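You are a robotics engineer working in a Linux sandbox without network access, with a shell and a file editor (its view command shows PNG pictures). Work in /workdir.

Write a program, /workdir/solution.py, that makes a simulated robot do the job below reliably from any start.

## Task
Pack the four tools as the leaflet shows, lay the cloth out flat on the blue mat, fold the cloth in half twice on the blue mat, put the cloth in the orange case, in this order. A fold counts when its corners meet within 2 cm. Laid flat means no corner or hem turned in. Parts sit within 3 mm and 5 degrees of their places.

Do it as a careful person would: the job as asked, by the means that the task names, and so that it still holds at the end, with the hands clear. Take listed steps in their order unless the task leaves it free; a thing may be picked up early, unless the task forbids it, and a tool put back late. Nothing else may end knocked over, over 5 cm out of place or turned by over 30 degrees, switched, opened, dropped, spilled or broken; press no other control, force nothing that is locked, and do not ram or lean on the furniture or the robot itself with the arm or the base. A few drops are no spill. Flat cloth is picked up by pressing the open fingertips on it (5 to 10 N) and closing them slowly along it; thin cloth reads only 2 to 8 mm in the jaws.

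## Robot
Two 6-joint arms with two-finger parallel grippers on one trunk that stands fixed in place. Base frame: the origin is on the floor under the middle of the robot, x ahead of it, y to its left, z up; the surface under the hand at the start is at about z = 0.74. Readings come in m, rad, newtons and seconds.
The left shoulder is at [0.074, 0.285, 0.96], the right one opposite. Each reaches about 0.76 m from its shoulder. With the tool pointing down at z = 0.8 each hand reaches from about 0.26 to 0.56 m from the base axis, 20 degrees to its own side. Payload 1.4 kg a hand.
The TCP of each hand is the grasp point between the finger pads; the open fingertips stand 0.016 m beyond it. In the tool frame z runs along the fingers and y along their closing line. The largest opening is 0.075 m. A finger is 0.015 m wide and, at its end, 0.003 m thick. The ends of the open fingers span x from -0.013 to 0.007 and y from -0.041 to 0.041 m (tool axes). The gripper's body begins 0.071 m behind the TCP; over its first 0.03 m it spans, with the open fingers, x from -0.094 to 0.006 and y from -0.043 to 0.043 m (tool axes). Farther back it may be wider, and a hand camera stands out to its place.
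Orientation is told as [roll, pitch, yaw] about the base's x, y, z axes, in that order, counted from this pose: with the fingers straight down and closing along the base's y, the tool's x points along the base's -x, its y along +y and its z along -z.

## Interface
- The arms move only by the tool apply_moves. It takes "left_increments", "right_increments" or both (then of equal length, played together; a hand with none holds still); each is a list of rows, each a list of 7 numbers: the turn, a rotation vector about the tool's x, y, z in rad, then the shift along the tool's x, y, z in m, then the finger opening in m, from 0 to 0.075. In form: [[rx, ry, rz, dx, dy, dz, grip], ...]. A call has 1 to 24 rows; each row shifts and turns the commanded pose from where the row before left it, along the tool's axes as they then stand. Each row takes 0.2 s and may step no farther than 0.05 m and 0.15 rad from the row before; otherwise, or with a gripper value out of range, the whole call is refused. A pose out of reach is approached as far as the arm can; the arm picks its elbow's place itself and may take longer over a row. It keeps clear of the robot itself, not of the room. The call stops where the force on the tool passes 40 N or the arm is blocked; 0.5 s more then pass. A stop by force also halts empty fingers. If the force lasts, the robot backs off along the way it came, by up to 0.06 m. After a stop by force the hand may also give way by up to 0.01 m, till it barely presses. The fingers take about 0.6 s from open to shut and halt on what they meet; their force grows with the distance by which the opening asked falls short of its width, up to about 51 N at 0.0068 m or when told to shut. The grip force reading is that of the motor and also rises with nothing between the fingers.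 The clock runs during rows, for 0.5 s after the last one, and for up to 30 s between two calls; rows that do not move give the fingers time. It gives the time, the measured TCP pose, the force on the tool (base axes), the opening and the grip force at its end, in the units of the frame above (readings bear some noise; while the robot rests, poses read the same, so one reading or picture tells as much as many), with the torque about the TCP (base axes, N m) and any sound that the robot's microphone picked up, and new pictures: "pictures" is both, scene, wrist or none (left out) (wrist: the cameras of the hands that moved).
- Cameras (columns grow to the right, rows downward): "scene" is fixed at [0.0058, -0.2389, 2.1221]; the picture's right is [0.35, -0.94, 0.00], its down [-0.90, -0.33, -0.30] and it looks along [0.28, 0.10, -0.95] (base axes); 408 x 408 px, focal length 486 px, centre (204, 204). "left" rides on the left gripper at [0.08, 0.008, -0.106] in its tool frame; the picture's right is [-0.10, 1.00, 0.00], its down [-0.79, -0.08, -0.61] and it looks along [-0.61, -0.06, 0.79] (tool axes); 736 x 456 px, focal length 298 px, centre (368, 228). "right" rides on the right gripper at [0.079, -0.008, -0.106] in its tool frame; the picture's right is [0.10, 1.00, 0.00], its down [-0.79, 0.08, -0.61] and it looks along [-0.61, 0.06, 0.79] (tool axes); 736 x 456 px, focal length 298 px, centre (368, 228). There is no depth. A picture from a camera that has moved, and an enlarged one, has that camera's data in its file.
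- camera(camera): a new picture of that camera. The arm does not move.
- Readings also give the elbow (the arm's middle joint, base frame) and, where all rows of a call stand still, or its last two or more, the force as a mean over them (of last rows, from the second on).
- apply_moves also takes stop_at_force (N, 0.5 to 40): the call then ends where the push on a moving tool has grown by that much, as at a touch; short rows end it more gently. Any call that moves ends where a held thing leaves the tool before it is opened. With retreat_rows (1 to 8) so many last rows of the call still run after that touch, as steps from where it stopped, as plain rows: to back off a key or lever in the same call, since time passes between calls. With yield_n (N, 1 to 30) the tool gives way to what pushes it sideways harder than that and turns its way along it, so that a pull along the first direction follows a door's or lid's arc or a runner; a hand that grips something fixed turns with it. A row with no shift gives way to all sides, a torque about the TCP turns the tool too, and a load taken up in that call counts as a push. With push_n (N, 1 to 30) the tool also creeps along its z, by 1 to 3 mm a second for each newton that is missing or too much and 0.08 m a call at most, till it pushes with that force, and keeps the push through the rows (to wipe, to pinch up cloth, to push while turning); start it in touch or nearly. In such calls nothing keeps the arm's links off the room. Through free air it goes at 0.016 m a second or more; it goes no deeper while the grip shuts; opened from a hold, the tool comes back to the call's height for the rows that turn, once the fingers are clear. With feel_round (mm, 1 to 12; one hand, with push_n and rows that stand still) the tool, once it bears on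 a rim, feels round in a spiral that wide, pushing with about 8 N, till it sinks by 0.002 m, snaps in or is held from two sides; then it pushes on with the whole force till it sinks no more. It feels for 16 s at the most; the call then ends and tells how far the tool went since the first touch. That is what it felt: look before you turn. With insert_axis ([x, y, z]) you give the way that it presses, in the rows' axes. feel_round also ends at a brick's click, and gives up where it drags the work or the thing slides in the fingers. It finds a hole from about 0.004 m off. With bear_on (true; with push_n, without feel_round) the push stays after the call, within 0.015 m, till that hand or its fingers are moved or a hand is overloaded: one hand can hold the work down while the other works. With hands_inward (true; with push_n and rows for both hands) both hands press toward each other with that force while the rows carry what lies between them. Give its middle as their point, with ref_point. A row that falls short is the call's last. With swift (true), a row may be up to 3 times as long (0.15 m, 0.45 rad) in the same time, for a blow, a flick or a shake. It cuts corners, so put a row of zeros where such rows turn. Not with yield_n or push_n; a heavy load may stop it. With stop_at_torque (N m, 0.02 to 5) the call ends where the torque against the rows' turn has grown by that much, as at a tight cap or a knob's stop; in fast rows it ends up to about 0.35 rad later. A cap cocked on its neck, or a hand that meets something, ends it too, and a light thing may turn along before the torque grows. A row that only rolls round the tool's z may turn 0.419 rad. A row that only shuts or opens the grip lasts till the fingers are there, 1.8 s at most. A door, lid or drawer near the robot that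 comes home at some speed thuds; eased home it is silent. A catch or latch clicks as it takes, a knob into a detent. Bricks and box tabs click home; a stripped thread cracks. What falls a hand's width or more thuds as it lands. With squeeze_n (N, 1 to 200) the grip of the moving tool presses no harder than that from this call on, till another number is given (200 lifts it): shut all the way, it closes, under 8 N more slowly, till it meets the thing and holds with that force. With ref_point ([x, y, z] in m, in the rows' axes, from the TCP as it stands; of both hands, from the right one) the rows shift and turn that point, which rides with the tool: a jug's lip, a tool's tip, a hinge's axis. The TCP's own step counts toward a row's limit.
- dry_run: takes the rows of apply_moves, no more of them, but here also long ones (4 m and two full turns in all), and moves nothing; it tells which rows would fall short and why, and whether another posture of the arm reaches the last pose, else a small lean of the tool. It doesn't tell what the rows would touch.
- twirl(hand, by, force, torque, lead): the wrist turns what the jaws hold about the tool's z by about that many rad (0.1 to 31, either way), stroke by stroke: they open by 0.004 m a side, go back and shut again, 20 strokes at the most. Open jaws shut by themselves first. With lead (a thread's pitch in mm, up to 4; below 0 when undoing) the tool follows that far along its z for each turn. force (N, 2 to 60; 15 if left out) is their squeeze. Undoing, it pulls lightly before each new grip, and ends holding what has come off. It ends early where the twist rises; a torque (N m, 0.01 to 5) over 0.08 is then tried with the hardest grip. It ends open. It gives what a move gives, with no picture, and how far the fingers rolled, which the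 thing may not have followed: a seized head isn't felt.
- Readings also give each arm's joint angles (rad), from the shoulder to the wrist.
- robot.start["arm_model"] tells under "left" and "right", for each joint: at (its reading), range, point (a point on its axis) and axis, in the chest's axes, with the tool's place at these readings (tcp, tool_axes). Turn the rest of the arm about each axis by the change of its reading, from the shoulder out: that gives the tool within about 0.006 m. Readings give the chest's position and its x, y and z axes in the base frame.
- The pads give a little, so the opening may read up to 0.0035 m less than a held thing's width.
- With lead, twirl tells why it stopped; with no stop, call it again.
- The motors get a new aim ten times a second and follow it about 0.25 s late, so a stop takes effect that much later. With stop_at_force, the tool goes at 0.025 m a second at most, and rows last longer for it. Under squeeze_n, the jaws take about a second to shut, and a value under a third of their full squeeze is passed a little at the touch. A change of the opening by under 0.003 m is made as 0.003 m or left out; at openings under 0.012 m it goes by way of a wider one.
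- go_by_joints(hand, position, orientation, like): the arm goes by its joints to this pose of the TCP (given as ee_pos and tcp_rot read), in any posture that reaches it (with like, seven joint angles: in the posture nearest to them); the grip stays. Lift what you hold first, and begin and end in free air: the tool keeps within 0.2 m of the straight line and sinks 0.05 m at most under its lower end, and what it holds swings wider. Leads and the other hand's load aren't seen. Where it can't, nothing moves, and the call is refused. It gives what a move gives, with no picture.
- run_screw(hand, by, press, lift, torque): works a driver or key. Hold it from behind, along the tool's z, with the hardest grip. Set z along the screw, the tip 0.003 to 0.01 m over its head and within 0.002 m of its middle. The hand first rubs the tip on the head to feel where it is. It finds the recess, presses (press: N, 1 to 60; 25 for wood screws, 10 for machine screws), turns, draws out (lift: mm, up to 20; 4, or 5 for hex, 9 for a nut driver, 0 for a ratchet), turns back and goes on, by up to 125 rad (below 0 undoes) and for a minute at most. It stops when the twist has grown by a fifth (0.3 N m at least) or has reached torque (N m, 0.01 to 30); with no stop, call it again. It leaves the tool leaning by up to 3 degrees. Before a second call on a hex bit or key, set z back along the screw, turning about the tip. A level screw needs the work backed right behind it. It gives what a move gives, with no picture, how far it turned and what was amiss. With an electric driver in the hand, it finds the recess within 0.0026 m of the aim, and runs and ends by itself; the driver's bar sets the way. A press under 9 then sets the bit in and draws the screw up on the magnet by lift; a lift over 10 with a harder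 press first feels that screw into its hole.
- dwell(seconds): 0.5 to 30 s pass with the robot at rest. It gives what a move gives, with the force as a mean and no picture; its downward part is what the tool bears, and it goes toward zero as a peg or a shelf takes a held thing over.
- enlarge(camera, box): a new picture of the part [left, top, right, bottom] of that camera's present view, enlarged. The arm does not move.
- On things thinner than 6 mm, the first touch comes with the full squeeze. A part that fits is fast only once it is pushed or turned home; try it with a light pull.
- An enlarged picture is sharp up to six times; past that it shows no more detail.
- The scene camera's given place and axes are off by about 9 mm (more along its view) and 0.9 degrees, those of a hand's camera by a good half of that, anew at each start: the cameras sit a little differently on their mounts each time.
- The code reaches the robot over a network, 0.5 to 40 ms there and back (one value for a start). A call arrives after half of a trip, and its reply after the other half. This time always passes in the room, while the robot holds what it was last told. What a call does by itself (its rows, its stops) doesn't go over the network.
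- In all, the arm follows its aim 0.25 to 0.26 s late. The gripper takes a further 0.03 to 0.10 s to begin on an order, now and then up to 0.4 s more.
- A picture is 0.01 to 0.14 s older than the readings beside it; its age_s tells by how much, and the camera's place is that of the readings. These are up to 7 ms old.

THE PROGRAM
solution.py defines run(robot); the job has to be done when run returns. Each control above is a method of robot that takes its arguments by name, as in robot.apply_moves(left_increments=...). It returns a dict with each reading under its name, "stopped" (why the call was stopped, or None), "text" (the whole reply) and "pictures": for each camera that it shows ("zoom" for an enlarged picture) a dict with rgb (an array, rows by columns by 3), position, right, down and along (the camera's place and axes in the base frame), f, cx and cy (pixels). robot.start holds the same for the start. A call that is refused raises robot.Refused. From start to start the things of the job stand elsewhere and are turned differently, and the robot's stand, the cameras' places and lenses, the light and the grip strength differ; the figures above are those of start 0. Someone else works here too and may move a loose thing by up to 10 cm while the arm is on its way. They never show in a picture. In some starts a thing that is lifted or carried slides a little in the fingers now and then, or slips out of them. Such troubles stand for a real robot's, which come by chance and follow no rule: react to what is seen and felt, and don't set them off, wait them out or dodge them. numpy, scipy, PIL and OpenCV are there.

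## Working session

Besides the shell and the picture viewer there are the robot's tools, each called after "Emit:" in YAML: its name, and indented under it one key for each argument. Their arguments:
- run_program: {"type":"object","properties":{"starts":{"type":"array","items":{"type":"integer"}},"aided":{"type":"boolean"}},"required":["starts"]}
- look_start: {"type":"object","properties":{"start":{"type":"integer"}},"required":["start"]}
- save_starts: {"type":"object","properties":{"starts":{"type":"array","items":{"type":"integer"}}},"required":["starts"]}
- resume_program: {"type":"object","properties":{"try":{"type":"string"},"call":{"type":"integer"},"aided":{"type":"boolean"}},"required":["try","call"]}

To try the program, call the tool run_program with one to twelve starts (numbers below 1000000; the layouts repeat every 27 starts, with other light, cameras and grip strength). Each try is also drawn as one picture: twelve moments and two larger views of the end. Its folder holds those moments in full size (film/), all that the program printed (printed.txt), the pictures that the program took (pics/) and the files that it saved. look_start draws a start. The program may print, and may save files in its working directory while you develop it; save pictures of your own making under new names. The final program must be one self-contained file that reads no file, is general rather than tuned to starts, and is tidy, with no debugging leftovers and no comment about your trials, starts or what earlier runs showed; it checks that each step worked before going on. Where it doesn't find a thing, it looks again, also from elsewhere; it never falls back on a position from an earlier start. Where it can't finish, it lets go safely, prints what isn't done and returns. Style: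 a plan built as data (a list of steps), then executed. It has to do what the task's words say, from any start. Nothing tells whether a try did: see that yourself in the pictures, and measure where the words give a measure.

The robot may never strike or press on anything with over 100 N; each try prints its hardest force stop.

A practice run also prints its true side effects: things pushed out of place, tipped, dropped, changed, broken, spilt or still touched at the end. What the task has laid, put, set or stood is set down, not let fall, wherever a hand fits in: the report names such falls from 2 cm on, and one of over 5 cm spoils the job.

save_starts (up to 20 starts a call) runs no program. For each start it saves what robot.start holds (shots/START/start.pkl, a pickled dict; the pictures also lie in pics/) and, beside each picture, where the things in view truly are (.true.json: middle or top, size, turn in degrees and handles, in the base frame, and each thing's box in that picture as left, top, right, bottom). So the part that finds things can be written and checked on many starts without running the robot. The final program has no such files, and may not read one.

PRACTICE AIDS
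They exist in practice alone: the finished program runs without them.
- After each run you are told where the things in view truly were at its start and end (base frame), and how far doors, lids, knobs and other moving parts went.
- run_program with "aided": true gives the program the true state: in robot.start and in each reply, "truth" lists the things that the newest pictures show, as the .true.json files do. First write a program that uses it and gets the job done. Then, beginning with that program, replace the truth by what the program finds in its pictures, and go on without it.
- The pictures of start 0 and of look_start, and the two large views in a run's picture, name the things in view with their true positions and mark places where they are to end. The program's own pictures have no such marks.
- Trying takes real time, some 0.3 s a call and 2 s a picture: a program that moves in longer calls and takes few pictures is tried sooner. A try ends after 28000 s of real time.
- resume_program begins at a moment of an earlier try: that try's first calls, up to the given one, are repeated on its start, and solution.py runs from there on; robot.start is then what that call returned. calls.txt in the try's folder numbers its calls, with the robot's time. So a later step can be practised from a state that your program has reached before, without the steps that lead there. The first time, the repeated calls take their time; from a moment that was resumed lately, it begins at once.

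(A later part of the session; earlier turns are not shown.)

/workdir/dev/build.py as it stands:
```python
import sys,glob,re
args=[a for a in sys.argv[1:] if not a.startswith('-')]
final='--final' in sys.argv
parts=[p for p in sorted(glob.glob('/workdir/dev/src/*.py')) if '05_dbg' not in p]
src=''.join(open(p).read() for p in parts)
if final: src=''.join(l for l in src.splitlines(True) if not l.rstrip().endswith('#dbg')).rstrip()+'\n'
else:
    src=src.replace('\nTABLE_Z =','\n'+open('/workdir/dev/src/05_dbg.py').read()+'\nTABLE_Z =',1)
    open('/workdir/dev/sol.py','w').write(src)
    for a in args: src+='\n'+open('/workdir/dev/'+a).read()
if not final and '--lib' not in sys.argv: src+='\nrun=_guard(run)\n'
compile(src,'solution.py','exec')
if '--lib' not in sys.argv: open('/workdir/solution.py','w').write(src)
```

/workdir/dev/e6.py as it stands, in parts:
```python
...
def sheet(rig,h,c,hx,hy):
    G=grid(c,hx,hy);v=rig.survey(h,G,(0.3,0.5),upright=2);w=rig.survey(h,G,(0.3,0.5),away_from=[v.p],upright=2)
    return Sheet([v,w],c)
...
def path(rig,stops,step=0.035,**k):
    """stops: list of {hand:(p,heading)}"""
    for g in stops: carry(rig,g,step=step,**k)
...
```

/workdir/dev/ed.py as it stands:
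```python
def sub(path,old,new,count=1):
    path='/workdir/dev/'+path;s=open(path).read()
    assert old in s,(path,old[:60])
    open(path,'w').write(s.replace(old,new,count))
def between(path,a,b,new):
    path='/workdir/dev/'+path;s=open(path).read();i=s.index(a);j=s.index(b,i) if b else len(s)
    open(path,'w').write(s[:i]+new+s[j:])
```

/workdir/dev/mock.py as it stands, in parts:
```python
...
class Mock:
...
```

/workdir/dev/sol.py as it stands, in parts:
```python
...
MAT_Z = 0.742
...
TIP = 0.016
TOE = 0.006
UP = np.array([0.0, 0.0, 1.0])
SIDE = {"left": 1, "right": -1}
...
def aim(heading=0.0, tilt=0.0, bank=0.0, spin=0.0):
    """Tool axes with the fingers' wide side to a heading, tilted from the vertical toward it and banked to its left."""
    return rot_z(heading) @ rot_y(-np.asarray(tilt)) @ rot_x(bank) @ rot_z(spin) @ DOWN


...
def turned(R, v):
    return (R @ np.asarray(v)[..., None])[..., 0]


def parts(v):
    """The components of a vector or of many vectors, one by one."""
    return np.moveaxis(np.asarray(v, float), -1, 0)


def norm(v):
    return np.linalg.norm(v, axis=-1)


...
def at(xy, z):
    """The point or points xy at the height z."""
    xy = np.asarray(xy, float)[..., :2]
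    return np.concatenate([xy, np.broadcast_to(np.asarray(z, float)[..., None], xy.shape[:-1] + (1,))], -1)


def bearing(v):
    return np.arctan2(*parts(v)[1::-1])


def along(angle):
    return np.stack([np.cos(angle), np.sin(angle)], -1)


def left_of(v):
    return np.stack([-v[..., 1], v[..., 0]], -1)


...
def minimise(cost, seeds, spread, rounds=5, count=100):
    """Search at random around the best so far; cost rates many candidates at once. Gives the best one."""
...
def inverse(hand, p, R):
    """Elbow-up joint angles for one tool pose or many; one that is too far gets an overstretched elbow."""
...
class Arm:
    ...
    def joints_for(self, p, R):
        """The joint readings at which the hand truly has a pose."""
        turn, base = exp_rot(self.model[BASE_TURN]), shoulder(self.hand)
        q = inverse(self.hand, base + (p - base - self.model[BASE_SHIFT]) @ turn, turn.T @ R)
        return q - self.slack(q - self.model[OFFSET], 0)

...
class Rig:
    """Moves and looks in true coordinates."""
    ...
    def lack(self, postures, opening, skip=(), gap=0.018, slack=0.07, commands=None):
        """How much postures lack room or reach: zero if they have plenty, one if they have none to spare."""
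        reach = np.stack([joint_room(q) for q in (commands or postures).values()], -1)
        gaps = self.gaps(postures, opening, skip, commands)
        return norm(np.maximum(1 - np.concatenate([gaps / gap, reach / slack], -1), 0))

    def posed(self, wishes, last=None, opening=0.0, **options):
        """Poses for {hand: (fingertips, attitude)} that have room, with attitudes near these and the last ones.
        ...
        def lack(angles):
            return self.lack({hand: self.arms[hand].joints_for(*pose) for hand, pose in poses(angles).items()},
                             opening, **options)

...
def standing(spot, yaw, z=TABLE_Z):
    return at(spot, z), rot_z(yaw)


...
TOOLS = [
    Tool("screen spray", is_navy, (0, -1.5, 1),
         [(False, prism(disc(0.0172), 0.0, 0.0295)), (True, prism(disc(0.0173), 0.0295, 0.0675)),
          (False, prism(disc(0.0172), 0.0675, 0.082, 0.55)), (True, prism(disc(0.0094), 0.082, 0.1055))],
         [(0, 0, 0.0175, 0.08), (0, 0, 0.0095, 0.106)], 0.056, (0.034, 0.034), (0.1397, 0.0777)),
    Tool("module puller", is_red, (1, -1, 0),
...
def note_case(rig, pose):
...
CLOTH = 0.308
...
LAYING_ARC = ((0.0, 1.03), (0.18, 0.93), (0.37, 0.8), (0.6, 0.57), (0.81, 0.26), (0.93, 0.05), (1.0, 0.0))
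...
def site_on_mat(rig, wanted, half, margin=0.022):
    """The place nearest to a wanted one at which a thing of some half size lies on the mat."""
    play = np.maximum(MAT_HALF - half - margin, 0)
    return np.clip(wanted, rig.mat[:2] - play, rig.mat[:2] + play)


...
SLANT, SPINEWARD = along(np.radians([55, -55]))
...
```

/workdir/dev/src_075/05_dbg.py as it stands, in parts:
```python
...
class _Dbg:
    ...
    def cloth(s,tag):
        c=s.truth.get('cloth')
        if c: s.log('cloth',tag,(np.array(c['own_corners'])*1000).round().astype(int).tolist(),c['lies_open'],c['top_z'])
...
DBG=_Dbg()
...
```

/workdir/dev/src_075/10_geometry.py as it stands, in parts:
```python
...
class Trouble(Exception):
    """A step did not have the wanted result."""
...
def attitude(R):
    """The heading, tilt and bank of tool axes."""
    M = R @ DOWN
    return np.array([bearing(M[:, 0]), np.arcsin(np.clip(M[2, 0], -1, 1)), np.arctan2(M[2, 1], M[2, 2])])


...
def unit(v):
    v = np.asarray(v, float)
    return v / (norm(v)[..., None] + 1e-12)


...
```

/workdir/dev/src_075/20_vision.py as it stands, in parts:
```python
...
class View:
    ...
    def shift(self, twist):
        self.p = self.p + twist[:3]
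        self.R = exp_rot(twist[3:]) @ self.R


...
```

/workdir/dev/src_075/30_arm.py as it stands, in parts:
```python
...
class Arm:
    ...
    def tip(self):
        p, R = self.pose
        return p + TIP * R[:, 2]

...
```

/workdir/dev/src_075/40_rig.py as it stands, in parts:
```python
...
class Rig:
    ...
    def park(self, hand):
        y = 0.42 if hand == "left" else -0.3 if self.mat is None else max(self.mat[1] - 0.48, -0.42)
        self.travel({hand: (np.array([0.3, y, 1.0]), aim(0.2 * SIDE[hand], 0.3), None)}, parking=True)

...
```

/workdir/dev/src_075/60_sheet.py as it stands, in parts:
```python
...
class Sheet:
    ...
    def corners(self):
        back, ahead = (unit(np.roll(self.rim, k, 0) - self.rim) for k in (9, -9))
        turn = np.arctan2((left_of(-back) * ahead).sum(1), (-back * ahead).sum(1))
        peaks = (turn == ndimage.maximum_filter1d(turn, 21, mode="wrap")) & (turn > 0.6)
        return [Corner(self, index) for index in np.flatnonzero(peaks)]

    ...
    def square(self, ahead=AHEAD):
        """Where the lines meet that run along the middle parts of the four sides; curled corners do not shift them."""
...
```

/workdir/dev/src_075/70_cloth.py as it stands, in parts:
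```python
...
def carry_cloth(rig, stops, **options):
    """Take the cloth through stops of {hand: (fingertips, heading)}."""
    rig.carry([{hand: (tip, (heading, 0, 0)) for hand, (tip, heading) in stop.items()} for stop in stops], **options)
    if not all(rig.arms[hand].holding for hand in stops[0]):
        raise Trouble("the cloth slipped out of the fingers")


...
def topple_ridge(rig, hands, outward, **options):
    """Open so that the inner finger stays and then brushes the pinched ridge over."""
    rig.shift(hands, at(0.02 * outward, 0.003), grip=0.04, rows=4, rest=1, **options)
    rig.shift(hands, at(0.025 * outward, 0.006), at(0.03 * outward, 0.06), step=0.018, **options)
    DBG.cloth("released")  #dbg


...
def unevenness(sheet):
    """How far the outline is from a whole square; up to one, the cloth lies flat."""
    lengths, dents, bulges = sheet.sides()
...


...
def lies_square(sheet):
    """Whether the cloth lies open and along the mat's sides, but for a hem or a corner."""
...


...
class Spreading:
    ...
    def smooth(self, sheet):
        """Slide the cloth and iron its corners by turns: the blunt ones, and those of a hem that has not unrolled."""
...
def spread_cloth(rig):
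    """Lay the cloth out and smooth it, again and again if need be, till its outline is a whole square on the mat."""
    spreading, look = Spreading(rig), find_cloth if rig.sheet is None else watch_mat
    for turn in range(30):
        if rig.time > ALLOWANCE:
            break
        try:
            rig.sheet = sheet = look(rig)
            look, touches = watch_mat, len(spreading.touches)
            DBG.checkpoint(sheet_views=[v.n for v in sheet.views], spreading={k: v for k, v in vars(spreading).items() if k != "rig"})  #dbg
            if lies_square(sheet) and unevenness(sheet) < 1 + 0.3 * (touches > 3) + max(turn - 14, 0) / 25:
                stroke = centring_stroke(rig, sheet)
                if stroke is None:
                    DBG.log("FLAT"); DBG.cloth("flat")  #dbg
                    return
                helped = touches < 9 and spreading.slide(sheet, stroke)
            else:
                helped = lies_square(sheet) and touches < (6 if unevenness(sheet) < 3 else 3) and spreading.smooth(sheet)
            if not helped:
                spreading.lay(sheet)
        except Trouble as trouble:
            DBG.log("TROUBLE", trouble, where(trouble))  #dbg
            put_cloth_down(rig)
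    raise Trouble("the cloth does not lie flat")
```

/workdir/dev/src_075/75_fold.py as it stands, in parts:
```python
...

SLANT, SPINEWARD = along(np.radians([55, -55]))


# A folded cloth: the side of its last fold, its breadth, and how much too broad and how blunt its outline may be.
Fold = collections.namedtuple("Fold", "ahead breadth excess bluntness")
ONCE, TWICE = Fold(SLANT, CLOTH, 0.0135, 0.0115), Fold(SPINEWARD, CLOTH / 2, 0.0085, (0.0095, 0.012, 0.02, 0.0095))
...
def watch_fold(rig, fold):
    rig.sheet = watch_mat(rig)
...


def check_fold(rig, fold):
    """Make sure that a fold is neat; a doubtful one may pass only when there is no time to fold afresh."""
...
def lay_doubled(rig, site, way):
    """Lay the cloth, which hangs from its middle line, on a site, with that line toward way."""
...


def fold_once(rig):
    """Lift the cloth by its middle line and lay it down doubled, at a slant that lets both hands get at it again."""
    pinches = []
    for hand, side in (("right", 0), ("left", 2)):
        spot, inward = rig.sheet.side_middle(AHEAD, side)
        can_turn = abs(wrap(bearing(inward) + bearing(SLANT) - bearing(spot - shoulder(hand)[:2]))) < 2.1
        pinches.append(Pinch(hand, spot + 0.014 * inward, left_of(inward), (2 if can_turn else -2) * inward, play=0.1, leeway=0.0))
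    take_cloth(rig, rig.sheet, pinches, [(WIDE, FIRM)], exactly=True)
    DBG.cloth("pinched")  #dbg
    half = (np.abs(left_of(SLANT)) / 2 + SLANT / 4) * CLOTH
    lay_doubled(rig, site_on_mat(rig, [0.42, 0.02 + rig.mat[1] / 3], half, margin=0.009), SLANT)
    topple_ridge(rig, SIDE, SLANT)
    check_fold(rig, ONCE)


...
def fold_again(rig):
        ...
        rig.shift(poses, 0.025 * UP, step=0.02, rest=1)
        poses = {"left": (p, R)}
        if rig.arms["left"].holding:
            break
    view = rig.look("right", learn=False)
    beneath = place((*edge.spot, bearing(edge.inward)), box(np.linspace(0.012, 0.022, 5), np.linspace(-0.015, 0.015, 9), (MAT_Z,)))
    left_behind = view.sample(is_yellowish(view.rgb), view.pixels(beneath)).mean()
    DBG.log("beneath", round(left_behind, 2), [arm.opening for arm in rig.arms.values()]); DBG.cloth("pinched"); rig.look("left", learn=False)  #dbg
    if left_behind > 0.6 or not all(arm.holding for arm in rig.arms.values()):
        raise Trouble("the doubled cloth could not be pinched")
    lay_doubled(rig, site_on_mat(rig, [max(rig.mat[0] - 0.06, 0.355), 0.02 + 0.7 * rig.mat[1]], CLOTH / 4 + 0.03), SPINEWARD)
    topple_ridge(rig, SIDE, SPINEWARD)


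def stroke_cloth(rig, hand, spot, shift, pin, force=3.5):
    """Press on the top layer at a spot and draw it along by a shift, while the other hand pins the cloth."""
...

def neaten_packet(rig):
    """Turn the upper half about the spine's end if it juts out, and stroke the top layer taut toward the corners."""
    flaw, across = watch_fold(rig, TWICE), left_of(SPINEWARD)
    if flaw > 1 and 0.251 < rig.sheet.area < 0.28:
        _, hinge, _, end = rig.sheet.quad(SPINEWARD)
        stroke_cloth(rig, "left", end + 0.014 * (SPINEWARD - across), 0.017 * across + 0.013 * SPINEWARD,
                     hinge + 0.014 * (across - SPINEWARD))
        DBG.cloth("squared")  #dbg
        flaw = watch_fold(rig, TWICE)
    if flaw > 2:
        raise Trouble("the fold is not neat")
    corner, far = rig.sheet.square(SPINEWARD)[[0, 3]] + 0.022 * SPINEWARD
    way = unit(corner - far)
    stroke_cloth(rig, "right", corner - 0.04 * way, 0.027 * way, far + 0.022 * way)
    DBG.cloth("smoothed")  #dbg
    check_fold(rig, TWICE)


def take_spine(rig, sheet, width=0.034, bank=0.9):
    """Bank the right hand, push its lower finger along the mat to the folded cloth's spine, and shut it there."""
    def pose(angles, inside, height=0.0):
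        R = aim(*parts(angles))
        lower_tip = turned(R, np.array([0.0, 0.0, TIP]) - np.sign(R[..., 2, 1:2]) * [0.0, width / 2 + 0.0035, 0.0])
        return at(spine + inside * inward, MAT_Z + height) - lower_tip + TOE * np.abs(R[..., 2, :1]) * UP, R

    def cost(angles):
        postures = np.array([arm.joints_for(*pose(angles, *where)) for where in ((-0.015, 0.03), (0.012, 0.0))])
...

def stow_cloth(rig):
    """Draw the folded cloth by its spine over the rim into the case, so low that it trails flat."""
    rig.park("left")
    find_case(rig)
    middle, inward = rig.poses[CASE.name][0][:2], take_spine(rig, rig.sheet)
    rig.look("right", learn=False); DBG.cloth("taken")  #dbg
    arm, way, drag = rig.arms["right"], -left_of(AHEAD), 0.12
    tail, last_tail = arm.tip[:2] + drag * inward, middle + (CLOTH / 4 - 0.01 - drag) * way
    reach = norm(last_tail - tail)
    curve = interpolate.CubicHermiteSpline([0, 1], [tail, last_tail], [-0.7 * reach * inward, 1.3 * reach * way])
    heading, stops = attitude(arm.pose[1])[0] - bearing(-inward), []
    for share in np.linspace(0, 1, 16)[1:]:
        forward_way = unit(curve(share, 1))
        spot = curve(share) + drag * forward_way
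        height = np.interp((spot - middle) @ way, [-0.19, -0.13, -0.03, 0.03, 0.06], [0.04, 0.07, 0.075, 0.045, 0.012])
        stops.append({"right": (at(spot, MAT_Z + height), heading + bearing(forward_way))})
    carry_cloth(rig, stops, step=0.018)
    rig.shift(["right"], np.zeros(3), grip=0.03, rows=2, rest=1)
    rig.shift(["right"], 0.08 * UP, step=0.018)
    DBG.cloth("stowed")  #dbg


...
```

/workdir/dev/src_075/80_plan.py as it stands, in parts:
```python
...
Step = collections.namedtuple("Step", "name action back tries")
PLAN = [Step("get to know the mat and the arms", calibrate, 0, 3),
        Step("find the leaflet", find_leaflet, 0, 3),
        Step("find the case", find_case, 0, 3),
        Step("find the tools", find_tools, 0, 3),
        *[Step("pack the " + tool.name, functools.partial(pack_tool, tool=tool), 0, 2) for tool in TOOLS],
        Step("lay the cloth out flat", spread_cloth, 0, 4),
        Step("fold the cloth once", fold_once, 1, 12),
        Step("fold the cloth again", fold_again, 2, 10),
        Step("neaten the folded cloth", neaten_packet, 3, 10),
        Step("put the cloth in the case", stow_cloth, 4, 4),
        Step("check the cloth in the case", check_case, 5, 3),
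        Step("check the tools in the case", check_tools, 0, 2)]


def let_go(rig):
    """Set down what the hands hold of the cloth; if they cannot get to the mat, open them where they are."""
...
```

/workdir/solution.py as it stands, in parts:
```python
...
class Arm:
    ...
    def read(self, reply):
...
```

```bash
cd /workdir/dev; cat > t30.py <<'E'
import sys,os;os.makedirs('/tmp/mock',exist_ok=True)
import mock as M,sol as S,numpy as np
from sol import *
os.chdir('/tmp/mock')
r=M.Mock(0);rig=Rig(r)
def scoop(spine,inward,width=0.034,bank=0.9):
    arm=rig.arms['right']
    def pose(angles, inside, height=0.0):
        R = aim(*parts(angles))
        lower_tip = turned(R, np.array([0.0, 0.0, TIP]) - np.sign(R[..., 2, 1:2]) * [0.0, width / 2 + 0.0035, 0.0])
        return at(spine + inside * inward, MAT_Z + height) - lower_tip + TOE * np.abs(R[..., 2, :1]) * UP, R
    def cost(angles):
        postures = np.array([arm.joints_for(*pose(angles, *where)) for where in ((-0.015, 0.03), (0.012, 0.0))])
        return (norm((angles - wanted) / [0.5, 0.3, 0.5]) ** 2+ 6 * rig.lack({"right": postures}, width, gap=0.014, slack=0.05).max(0) ** 2)
    wanted = np.array([bearing(-left_of(inward)), 0.0, bank]);a=minimise(cost,[wanted],0.2);return cost(a)
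for mx,my in((.36,-.09),(.36,.11),(.41,0),(.41,.06),(.46,-.09),(.46,.11)):
    rig.mat=np.array([mx,my,0]);rig.blocks={};rig.packed={t.name for t in TOOLS};note_case(rig,standing(rig.mat[:2]+[-0.072,-0.335],0))
    rig.arms['left'].q=inverse('left',np.array([0.3,0.42,1.0]),aim(0.2,0.3))
    site=site_on_mat(rig,[max(mx-0.06,0.355),0.02+0.7*my],CLOTH/4+0.03)
    print(mx,my,np.round(site-rig.mat[:2],3),'scoop',[[round(scoop(site+(d+0.079)*along(np.radians(b)),-along(np.radians(b))),1) for d in(0,0.04,0.06,0.08,0.1,0.12)] for b in(-40,-55,-70)])
    out=[]
    for dx,dy in((0,0),(0,.02),(0,.04),(0,.06),(-.02,0),(-.02,.03),(-.034,.049)):
        s=site+[dx,dy];way=SPINEWARD;depth=CLOTH/2-0.015;end=s+(depth-CLOTH/4)*way;start=end-(depth+0.04)*way;poses=None;L=[]
        for sh,h in LAYING_ARC:
            p=at(start+sh*(end-start),MAT_Z+0.011+h*(depth-0.004));half=at(left_of(way)*0.07,0.0)
            w={hand:(p+SIDE[hand]*half,(np.radians(35 if hand=='right' else -145+0),0,0)) for hand in SIDE}
            w['left']=(w['left'][0],(np.radians(-145),0,0))
            poses,l=rig.posed(w,poses or {h:(None,aim(*w[h][1])) for h in SIDE});L.append(l)
        out.append(round(max(L),1))
    print('    lay',out)
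E
python build.py --lib >/dev/null; time timeout 250 python t30.py; grep -h "tight" ../runs/075_start4*/dbg.txt | wc -l; grep -h -B1 -A6 "beneath" ../runs/075_start407/dbg.txt | cut -c1-260 | tail -8; grep -h "toe" ../runs/075_start407/dbg.txt | tail -4
```

```text
0.36 -0.09 [-0.005  0.047] scoop [[0.2, 0.4, 0.5, 0.7, 0.9, 1.1], [0.0, 0.0, 0.1, 0.1, 0.2, 0.4], [0.0, 0.0, 0.0, 0.0, 0.0, 0.0]]
    lay [0.0, 0.0, 0.0, 0.0, 0.1, 0.0, 0.0]
0.36 0.11 [-0.005 -0.013] scoop [[0.4, 0.7, 0.9, 1.2, 2.2, 2.8], [0.0, 0.1, 0.3, 0.5, 0.9, 1.3], [0.0, 0.0, 0.1, 0.6, 1.2, 2.6]]
    lay [0.0, 0.0, 0.0, 0.0, 0.0, 0.1, 0.0]
0.41 0 [-0.055  0.02 ] scoop [[0.2, 0.4, 0.6, 0.7, 1.0, 1.2], [0.0, 0.0, 0.0, 0.1, 0.1, 0.2], [0.0, 0.0, 0.0, 0.0, 0.2, 0.6]]
    lay [0.0, 0.0, 0.0, 0.0, 0.0, 0.1, 0.1]
0.41 0.06 [-0.055  0.002] scoop [[0.3, 0.5, 0.7, 0.9, 1.2, 1.5], [0.0, 0.0, 0.0, 0.0, 0.1, 0.3], [0.0, 0.0, 0.0, 0.1, 0.6, 1.2]]
    lay [0.1, 0.0, 0.0, 0.0, 0.1, 0.1, 0.1]
0.46 -0.09 [-0.06   0.047] scoop [[0.5, 0.9, 1.2, 1.5, 1.8, 2.2], [0.1, 0.2, 0.2, 0.4, 0.5, 0.7], [0.0, 0.0, 0.0, 0.0, 0.0, 0.1]]
    lay [0.1, 0.0, 0.0, 0.0, 0.0, 0.1, 0.1]
0.46 0.11 [-0.06  -0.013] scoop [[1.0, 1.4, 1.6, 1.9, 2.2, 2.6], [0.1, 0.2, 0.3, 0.7, 1.3, 2.5], [0.0, 0.0, 0.1, 0.4, 1.0, 2.2]]
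    lay [0.0, 0.1, 0.0, 0.1, 0.0, 0.1, 0.1]
0
[463 617s 1496r] shut {'right': (0.0038, [-0.0, -0.0, -2.0]), 'left': (0.0042, [3.0, -1.0, -1.0])}
[465 619s 1508r] beneath 0.2 [0.0017, 0.0032]
[465 619s 1508r] cloth pinched [[269, 58, 750], [272, 54, 749], [495, -105, 743], [495, -92, 754]] 0.45 0.78
[467 624s 1533r] cloth hung [[236, 121, 783], [236, 121, 781], [240, 116, 777], [261, 96, 791]] 0.07 0.939
[468 628s 1559r] cloth laid [[257, 84, 749], [257, 85, 748], [258, 85, 743], [277, 65, 743]] 0.24 0.773
[470 632s 1576r] cloth released [[258, 84, 749], [257, 85, 748], [258, 85, 743], [277, 65, 743]] 0.26 0.765
[470 632s 1577r] travel ['left', 'right'] 0.47 0.002 0.023
[472 637s 1585r] register left True [ 0.   1.6 -0. ] [0.1  0.01 0.23]
[453 606s 1445r] toe right [ 3.4 -1.5  1.3  7.6  1.8] [56. -6.  0.]
[455 608s 1453r] toe right [ 3.   0.5 -3.6  8.8 -1.7] [56. 26. -0.]
[460 612s 1475r] toe left [ 5.  -2.6 -3.3  0.  -1.2] [-124.   20.   -0.]
[462 615s 1487r] toe left [ 4.2 -1.1 -2.7  0.  -1.3] [-124.   20.   -1.]
real	0m50.748s
user	0m49.423s
sys	0m1.497s
```

```bash
cd /workdir/dev; grep -n "PLATFORM =" -A2 src/*.py | head; for s in 401 403 405; do grep -h -B14 "doubled cloth could not" ../runs/075_start$s/dbg.txt | grep "toe\|shut\|beneath\|line" | cut -c1-200; echo; done; cat t20.py; grep -n "held\|gripped" ../runs/075_start411/dbg.txt | head -20 | cut -c1-220
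```

```text
src/15_shapes.py:24:PLATFORM = box((-0.155, 0.155), (-0.47, 0.47), (0.79, 0.865))
src/15_shapes.py-25-LATTICE = np.array([np.einsum("i,j,k->ijk", [1 - a, a], [1 - b, b], [1 - c, c]).ravel()
src/15_shapes.py-26-                    for a, b, c in box(np.linspace(0, 1, 4), (0, 0.5, 1), (0, 0.5, 1))])
[381 565s 1484r] toe right [ 0.6 -0.2  0.5  4.   1.4] [55. -7.  0.]
[383 566s 1489r] line [6.0, 6.4] 0.054 0.016
[383 566s 1489r] toe right [ 2.2 -0.4  0.3  6.   1.4] [55. -7.  0.]
[385 568s 1498r] line [8.0, 6.8] 0.047 0.012
[385 568s 1498r] toe right [ 1.8  1.2 -3.3  6.8 -1. ] [55. 25. -0.]
[388 570s 1509r] line [3.2, 3.2] 0.018 0.007
[390 572s 1521r] line [18.4, 16.4] 0.039 0.016
[390 572s 1521r] toe left [ 3.4 -1.8 -3.1  0.   0.2] [-124.   19.   -0.]
[391 574s 1530r] shut {'right': (0.0079, [-1.0, 1.0, -1.0]), 'left': (0.0013, [2.0, -0.0, 0.0])}
[396 578s 1551r] beneath 0.46 [0.0013, 0.0]

[379 554s 1326r] toe right [-0.6 -1.6 -4.9  3.2 -0.8] [55. 26.  1.]
[382 556s 1336r] line [3.2, 3.2] 0.014 0.005
[384 558s 1345r] line [18.0, 16.0] 0.033 0.013
[384 558s 1345r] toe left [ 3.8 -4.5 -4.4  0.  -1.4] [-126.   21.   -1.]
[386 561s 1357r] line [15.2, 12.8] 0.034 0.013
[386 561s 1357r] toe left [ 3.  -3.9 -3.9  0.  -1.3] [-126.   21.   -1.]
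[388 563s 1368r] line [10.4, 9.6] 0.032 0.015
[388 563s 1368r] toe left [ 2.2  1.6 -3.3  0.  -1.7] [-126.   21.   -1.]
[389 564s 1374r] shut {'right': (0.0, [-2.0, -3.0, -1.0]), 'left': (0.007, [-2.0, 3.0, -2.0])}
[391 566s 1384r] beneath 1.0 [0.002, 0.0]

[671 1113s 3627r] line [5.6, 4.4] 0.016 0.008
[673 1115s 3638r] line [3.6, 6.0] 0.041 0.016
[673 1115s 3638r] toe left [ 6.6 -3.7 -3.7  3.6  0.4] [-124.   16.   -0.]
[675 1118s 3651r] line [5.2, 6.8] 0.041 0.017
[675 1118s 3651r] toe left [ 5.8 -3.5 -3.6  5.2  0.2] [-125.   17.   -1.]
[677 1121s 3664r] line [3.6, 4.0] 0.041 0.015
[677 1121s 3664r] toe left [ 1.4 -0.5 -2.   3.6  0.3] [-125.   17.   -1.]
[678 1122s 3675r] shut {'right': (0.0016, [-4.0, 1.0, -3.0]), 'left': (0.0047, [-2.0, 1.0, 0.0])}
[683 1127s 3698r] beneath 0.94 [0.0031, 0.0005]

from tools import *
import sol as S, re
for r in runs(72):
    if r[-3:]=='305': continue
    L=open(rundir(r)+'/dbg.txt').read().splitlines();name=None;o=[]
    for l in L:
        m=re.match(r'\[(\d+) .*?\] grip (\w+ \w+)',l)
        if m: name=m.group(2)
        m=re.match(r'\[(\d+) .*?\] held (\S+) (\S+) (\S+) \S+ off \[(.*?)\] (\S+) true .* tilt (\d+)',l)
        if not m or len(o)>9: continue
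        v=fullview(r,int(m.group(1)));tool=next(t for t in S.TOOLS if t.name==name);t=v.d['truth'][name];mt=v.d['mat']
        q=np.array(t['centre'])+np.array(m.group(5).split(),float)/1000-[*v.d['truth']['blue mat']['top'][:2],0]
        q=S.place((0,0,mt[2]),q)+[mt[0],mt[1],0];yaw=np.radians(float(m.group(6))+t['yaw']+90*(name!='dusting brush'))+mt[2]
        p,R=q-t['size'][2]/2*UP,S.rot_z(yaw);views=[v];pivot,axes=v.d['pose']
        poses = [(p - slide * UP, R) for slide in np.arange(0, 0.04, 0.002)]
        scores = [tool.match(views, pose)[0] + 0.1 * (pose is poses[0]) for pose in poses]
        swing = 0.2 * np.r_[np.cross(axes[:, 1], p - pivot), axes[:, 1]]
        twists = np.array([swing, np.r_[0.004 * axes[:, 0], 0, 0, 0], np.r_[0.004 * axes[:, 2], 0, 0, 0]]).T
        f=tool.fit(views, poses[np.argmax(scores)], twists, 25.0)
        o.append(f"{name[-5:]} {scores[0]-.1:.2f}>{tool.match(views,f)[0]:.2f} {np.degrees(np.arccos(min(1,f[1][2,2]))):.0f}/{m.group(7)}")
    print(r[-3:],' | '.join(o))
70:[55 85s 179r] gripped 0.0324 [ 1.1 -1.5  0.5]
71:[57 86s 182r] held 0.74 0.84 0 0.0324 off [ 2.1 -2.4  1.1] -0.0 true [ 228 -162   34] yaw 164.0 tilt 1
73:[59 90s 189r] held 0.85 0.95 0 0.0324 off [ 1.6 -0.9  0.8] -0.0 true [137  77  53] yaw 147.0 tilt 1
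95:[83 125s 241r] gripped 0.0597 [-1.9  0.6 -5. ]
96:[85 126s 244r] held 0.96 1.06 0 0.0597 off [ 3.8 -1.8  1.5] -1.3 true [395 -29  17] yaw -27.0 tilt 4
98:[87 131s 253r] held 0.7 0.96 3 0.0596 off [2.8 0.8 0.4] 0.2 true [122 357  14] yaw 0.0 tilt 7
112:[102 149s 274r] gripped 0.0196 [1.6 0.8 0.7]
113:[104 150s 277r] held 0.96 1.06 0 0.0196 off [-0.8  4.7  0.9] -0.0 true [123 358  27] yaw -3.0 tilt 3
115:[106 155s 285r] held 0.87 0.97 0 0.0196 off [ 5.5 -0.4  0.5] 0.4 true [125  23  48] yaw -90.0 tilt 3
135:[128 176s 312r] gripped 0.0116 [-0.9  0.1  1.5]
136:[130 177s 315r] held 0.36 0.46 0 0.0117 off [-3.1 -0.2 10.9] -1.0 true [265 -99  29] yaw 163.0 tilt 23
138:[132 179s 319r] held 0.41 0.51 0 0.0117 off [-3.2 -0.6 10.5] -0.8 true [140 -37  43] yaw -180.0 tilt 23
149:[144 189s 336r] held 0.41 0.51 0 0.0117 off [-3.2 -1.  10.4] -1.1 true [140 -34  34] yaw -179.0 tilt 23
160:[156 198s 353r] held 0.42 0.52 20 0.0117 off [ 2.3 -1.2  9.2] -0.1 true [142 -34  36] yaw -180.0 tilt 24
172:[168 209s 374r] held 0.58 0.72 8 0.0117 off [ 3.9 -1.  -7. ] -0.0 true [134 -35  18] yaw -180.0 tilt 7
182:[178 218s 391r] held 0.79 0.89 0 0.0117 off [ 3.9 -0.  -7.2] 0.0 true [141 -35  37] yaw -180.0 tilt 8
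```

```bash
cd /workdir/dev; cat q31.py; python q31.py 075 | cut -c1-700
```

```text
from q16 import *
from tools import *
import pickle,sol as S,warnings;warnings.simplefilter("ignore")
def sheet_at(r,n):
    d=pickle.load(open(f'{rundir(r)}/sheet{n:04d}.pkl','rb'));s=S.Sheet.__new__(S.Sheet);s.rim=d['rim'];return s
def story(r):
    E=ev(r);o=[];sh=sheets(r)
    for n,l in E:
        if l.startswith('cloth once'): break
        if l.startswith(('cloth released','cloth stroked','cloth ironed')): C=cornersof(l);op=float(l.split()[-2])
        if l.startswith('FLAT'): o.append(' FLAT')
        if l.startswith('TROUBLE'): o.append(' !'+l[8:30])
        if l.startswith('edge'): o.append('\n LAY')
        if l.startswith('apex'): o.append(' OPEN')
        if l.startswith('slide'): o.append(' | s'+'%+d%s'%max(((round(float(x)*1000),a) for x,a in zip(l.split(']')[0][7:].split(),'xy')),key=lambda t:abs(t[0])))
        if l.startswith('iron'): o.append((' | IRON' if o[-1][:2]==' a' else '')+' '+l.split()[-2][0]+l.split()[-1][0])
        if l.startswith('checkpoint') and 'spreading' in l and o:
            s=sheet_at(r,max(k for k in sh if k<=n));a=cv2.contourArea((s.rim*1000).astype(np.float32))/308**2
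            try:
                q=s.square();L=S.norm(np.roll(q,-1,0)-q);b=[S.norm(s.rim-c).min() for c in q]
                o.append(' a%d'%(a*100)+(' %d/%d b%s'%(308-L[::2].mean()*1000,308-L[1::2].mean()*1000,','.join('%d'%(x*1000) for x in b)) if a>0.8 else ''))
            except Exception as e: o.append(' a%d'%(a*100))
    print(r[:3],r[-3:],''.join(o))
if __name__=='__main__':
  for k in sys.argv[1:]:
    for r in (runs(int(k)) if k.isdigit() else [k]): story(r)
075 400  OPEN a76
 LAY a85 33/-1 b6,7,19,11 | s+24x a90 19/2 b11,0,14,9 | IRON rT lT lT a98 2/0 b3,1,9,2 | s-55x a101 -4/0 b3,3,8,1 FLAT
075 401  OPEN a55
 LAY a72
 LAY a82 24/29 b10,1,3,3 | s+32y a81 28/20 b8,5,8,12 | s-55x a85 14/21 b3,7,3,6 | IRON rT lT a91 5/14 b4,1,1,1
 LAY a93 16/1 b4,11,3,3 | s-55x a97 4/0 b0,9,4,5 | s-22x a96 5/-1 b2,10,5,7 | IRON rT a98 -1/3 b2,10,4,1 FLAT
075 402  !the cloth could not be a18 OPEN a70
 LAY a75
 LAY a84 33/4 b8,4,16,17
 LAY a80 11/47 b4,10,3,1 | s+55y a86 14/20 b3,15,17,9 | IRON rT rT lT lT a83 16/28 b14,7,12,7 | s-42y a82 14/34 b13,22,4,7
 LAY a73
 LAY a81 43/9 b7,6,18,9
 LAY a80 51/6 b16,5,7,1 | s+37x a90 25/0 b17,1,1,5 | IRON rT lT a91 19/4 b9,2,3,2 | s-54x a91 15/4 b15,3,6,3 | IRON rT lT a91 18/4 b8,5,3,2 | s-22x a93 12/3 b10,5,4,2 | IRON rT lT a90 20/4 b11,6,2,2
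 LAY a91 22/1 b6,2,2,1 | s-55x a98 -2/1 b5,2,3,0 | s+31x a101 -3/-1 b5,1,1,1 | s-25x a101 -2/-3 b5,1,0,0 FLAT
075 403  OPEN a44
 LAY a90 20/0 b19,2,3,3 | s-37x a92 18/0 b16,5,2,9 | IRON rT lT a93 18/-3 b14,3,4,3 | s+55x a98 -1/0 b9,2,1,23 | IRON rT lT a98 0/0 b17,2,3,18 | s+25x a99 -6/4 b7,2,4,17 | IRON lT a101 -1/-2 b5,5,1,1 | s+25x a101 -5/1 b5,5,1,2 | s-25x a101 -4/-2 b10,5,2,1 | s+25x a101 -5/0 b9,3,2,2 FLAT
075 404  !the cloth slipped out  a26 a13 !the cloth could not be a17 OPEN a65
 LAY a79
 LAY a87 33/0 b11,1,8,12 | s-55x a98 3/-2 b5,10,12,6 | IRON rT lT a97 5/0 b3,5,3,10 | s-34x a100 -3/-1 b4,5,9,8 | IRON lT a99 1/-2 b5,3,9,6 FLAT
075 405  OPEN a63
 LAY a75
 LAY a85 40/0 b17,7,0,3 | s-55x a92 23/-2 b19,7,1,3 | IRON rT rT lT a94 5/6 b14,10,9,1 | s+55x a99 -1/0 b18,2,3,3 | IRON rT a100 1/-4 b11,2,6,4 | s+60y a95 9/0 b10,0,4,11 FLAT
075 406  OPEN a63
 LAY a61
 LAY a58
 LAY a44 OPEN a87 17/13 b2,2,2,14 | s-55x a99 -3/2 b1,5,10,3 FLAT
075 407  !the pocket torch does  !the pocket torch does  a23 OPEN a46
 LAY a87 23/6 b17,6,10,5 | s+55x a98 -4/5 b8,2,5,4 | s+33x a100 -4/2 b9,1,5,3 | s-40x a100 0/0 b4,1,5,0 FLAT
075 408  OPEN a55
 LAY a58
 LAY a59
 LAY a65
 LAY a76
 LAY a78
 LAY a83 10/32 b3,12,18,14 | s+55y a89 15/8 b2,5,22,22 | IRON rT lT lT a92 1/10 b8,9,14,9 | s+22x a94 -5/13 b6,5,6,10 | IRON lT a95 -1/9 b2,4,5,2 | s-28x a98 -5/7 b1,5,4,5 | s+38x a99 -6/5 b3,2,2,5
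 LAY a91 23/-1 b2,1,6,3 | s-48x a91 26/-1 b3,3,5,5 | IRON rT lT a89 27/2 b3,5,3,6 | s+55x a94 11/0 b5,2,1,8 | s+36x a98 -1/2 b8,1,5,7 FLAT
075 409  OPEN a38
 LAY a28
 LAY a44
 LAY a76
 LAY a79 | s-55y a83 24/12 b19,23,7,7 | s-55x a88 5/17 b18,9,21,2 | s+48y a90 15/2 b11,23,16,14
 LAY a82 44/3 b11,8,17,6 | s+55x a98 -2/0 b14,5,18,14 | IRON rT lT lT a99 -1/-1 b8,6,11,2 | s-29x a101 0/-4 b3,6,11,1 | IRON lT a100 -1/-2 b2,4,11,4 | s-25y a98 5/-6 b9,14,2,2 | IRON rT rT a97 2/4 b2,6,0,5
 LAY a92 24/-2 b2,6,4,0 | s+55x a99 0/-3 b2,2,4,8 FLAT
075 410  !the module puller slip !the module puller slip a22 OPEN a40
 LAY a64
 LAY a51
 LAY a58
 LAY a69
 LAY a82 30/11 b5,5,22,33 | s+43x a92 6/9 b5,5,14,21 | IRON lT lT a98 5/0 b0,3,1,7 | s-46x a99 4/-2 b0,3,1,9 | IRON lT a99 4/-1 b1,5,0,9 | s+55x a100 0/0 b0,3,2,7 FLAT
075 411  !the dusting brush has  !the dusting brush has  !the dusting brush has  !the dusting brush has  !the dusting brush has  !Trouble('the dusting b !the dusting brush has  !the dusting brush has  !the dusting brush has  !the dusting brush has  !the dusting brush has  !the dusting brush has  !Trouble('the dusting b
```

```bash
cd /workdir/dev; python - <<'E'
from ed import *
F='src/75_fold.py'
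sub(F,"""    topple_ridge(rig, SIDE, SLANT)
    check_fold(rig, ONCE)
""","""    topple_ridge(rig, SIDE, SLANT)
""")
sub(F,"left_behind > 0.6 or","left_behind > 0.45 or")
sub(F,"""    lay_doubled(rig, site_on_mat(rig, [max(rig.mat[0] - 0.06, 0.355), 0.02 + 0.7 * rig.mat[1]], CLOTH / 4 + 0.03), SPINEWARD)
""","""    site = site_on_mat(rig, [max(rig.mat[0] - 0.075, 0.345), 0.06 + 0.7 * rig.mat[1]], CLOTH / 4 + 0.03, margin=0.01)
    lay_doubled(rig, site, SPINEWARD)
""")
between(F,"def neaten_packet(rig):","def take_spine(",'''def smooth_packet(rig):
    """Stroke the top layer of the folded cloth taut toward its corners."""
    if watch_fold(rig, TWICE) > 2.5:
        raise Trouble("the fold is not neat")
    corner, far = rig.sheet.square(SPINEWARD)[[0, 3]] + 0.022 * SPINEWARD
    way = unit(corner - far)
    stroke_cloth(rig, "right", corner - 0.04 * way, 0.027 * way, far + 0.022 * way)
    DBG.cloth("smoothed")  #dbg


''')
sub(F,'''def stow_cloth(rig):''','''def let_spine_go(rig):
    rig.shift(["right"], np.zeros(3), grip=0.03, rows=2, rest=1)
    rig.shift(["right"], 0.08 * UP, step=0.018)


def draw_packet(rig):
    """Draw the folded cloth over the mat by its raised spine, which takes the slack out of the lower layers."""
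    rig.park("left")
    arm, inward = rig.arms["right"], take_spine(rig, rig.sheet)
    start, heading = arm.tip[:2], attitude(arm.pose[1])[0]
    DBG.cloth("taken")  #dbg
    carry_cloth(rig, [{"right": (at(start - run * inward, MAT_Z + height), heading)} for run, height in DRAWING_ARC], step=0.018)
    let_spine_go(rig)
    DBG.cloth("drawn out")  #dbg


def stow_cloth(rig):''')
sub(F,'''    carry_cloth(rig, stops, step=0.018)
    rig.shift(["right"], np.zeros(3), grip=0.03, rows=2, rest=1)
    rig.shift(["right"], 0.08 * UP, step=0.018)
''','''    carry_cloth(rig, stops, step=0.018)
    let_spine_go(rig)
''')
sub(F,'''SLANT, SPINEWARD = along(np.radians([55, -55]))

''','''SLANT, SPINEWARD = along(np.radians([55, -55]))
# How far and how high the spine of the folded cloth is drawn over the mat.
DRAWING_ARC = ((0.005, 0.045), (0.02, 0.065), (0.045, 0.063), (0.075, 0.043), (0.105, 0.012))
''')
P='src/80_plan.py'
between(P,'''        Step("fold the cloth once"''','''        Step("check the tools in''','''        Step("fold the cloth once", fold_once, 1, 12),
        Step("check the first fold", functools.partial(check_fold, fold=ONCE), 2, 15),
        Step("fold the cloth again", fold_again, 1, 20),
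        Step("smooth the folded cloth", smooth_packet, 4, 12),
        Step("draw the folded cloth straight", draw_packet, 1, 6),
        Step("check the second fold", functools.partial(check_fold, fold=TWICE), 6, 12),
        Step("put the cloth in the case", stow_cloth, 1, 6),
        Step("check the cloth in the case", check_case, 8, 3),
''')
C='src/70_cloth.py'
sub(C,"""                helped = lies_square(sheet) and touches < (6 if unevenness(sheet) < 3 else 3) and spreading.smooth(sheet)
""","""                helped = (lies_square(sheet) and touches < 3 + 3 * (unevenness(sheet) < 3) + 3 * (unevenness(sheet) < 1.8)
                          and spreading.smooth(sheet))
""")
sub(C,"helped = touches < 9 and","helped = touches < 12 and")
E
cat >> lim.py <<'E'
E
cat > e60.py <<'E'
_cf=check_fold
def _soft(rig,fold):
    f=watch_fold(rig,fold);print('flaw',round(f,2))
    if f>(1.4 if fold is ONCE else 3): raise Trouble('not neat')
PLAN[10]=PLAN[10]._replace(action=functools.partial(_soft,fold=ONCE));PLAN[14]=PLAN[14]._replace(action=functools.partial(_soft,fold=TWICE))
PLAN.pop()
E
python build.py x0.py e24.py lim.py e60.py; python - <<'E'
import sys;sys.path.insert(0,'/workdir');import solution as S
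for i,s in enumerate(S.PLAN): print(i,s.name,s.back,'->',S.PLAN[i-s.back].name)
E
sed -n 1,75p src/52_bench.py | grep -n "def find_case" -A22
```

```text
0 get to know the mat and the arms 0 -> get to know the mat and the arms
1 find the leaflet 0 -> find the leaflet
2 find the case 0 -> find the case
3 find the tools 0 -> find the tools
4 pack the screen spray 0 -> pack the screen spray
5 pack the module puller 0 -> pack the module puller
6 pack the dusting brush 0 -> pack the dusting brush
7 pack the pocket torch 0 -> pack the pocket torch
8 lay the cloth out flat 0 -> lay the cloth out flat
9 fold the cloth once 1 -> lay the cloth out flat
10 check the first fold 2 -> lay the cloth out flat
11 fold the cloth again 1 -> check the first fold
12 smooth the folded cloth 4 -> lay the cloth out flat
13 draw the folded cloth straight 1 -> smooth the folded cloth
14 check the second fold 6 -> lay the cloth out flat
15 put the cloth in the case 1 -> check the second fold
```

```bash
cd /workdir/dev; cat > names.py <<'E'
import sys,dis,builtins,types,ast,re
src=open('/workdir/solution.py').read();G={};code=compile(src,'s','exec');exec(code,G)
def walk(c):
    for i in dis.get_instructions(c):
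        if i.opname=='LOAD_GLOBAL' and i.argval not in G and not hasattr(builtins,i.argval): print('UNDEFINED',i.argval,c.co_name)
    for k in c.co_consts:
        if isinstance(k,types.CodeType): walk(k)
walk(code)
if '--unused' in sys.argv:
    for n in G:
        if not n.startswith('__') and len(re.findall(r'\b'+n+r'\b',src))<2: print('UNUSED',n)
    for n in set(re.findall(r'def (\w+)',src)):
        if not n.startswith('__') and len(re.findall(r'\b'+n+r'\b',src))<2: print('UNUSED def',n)
    print('longest',max(map(len,src.splitlines())),'lines',len(src.splitlines()),'DBG' in src)
E
python names.py
```

```text
(no output)
```

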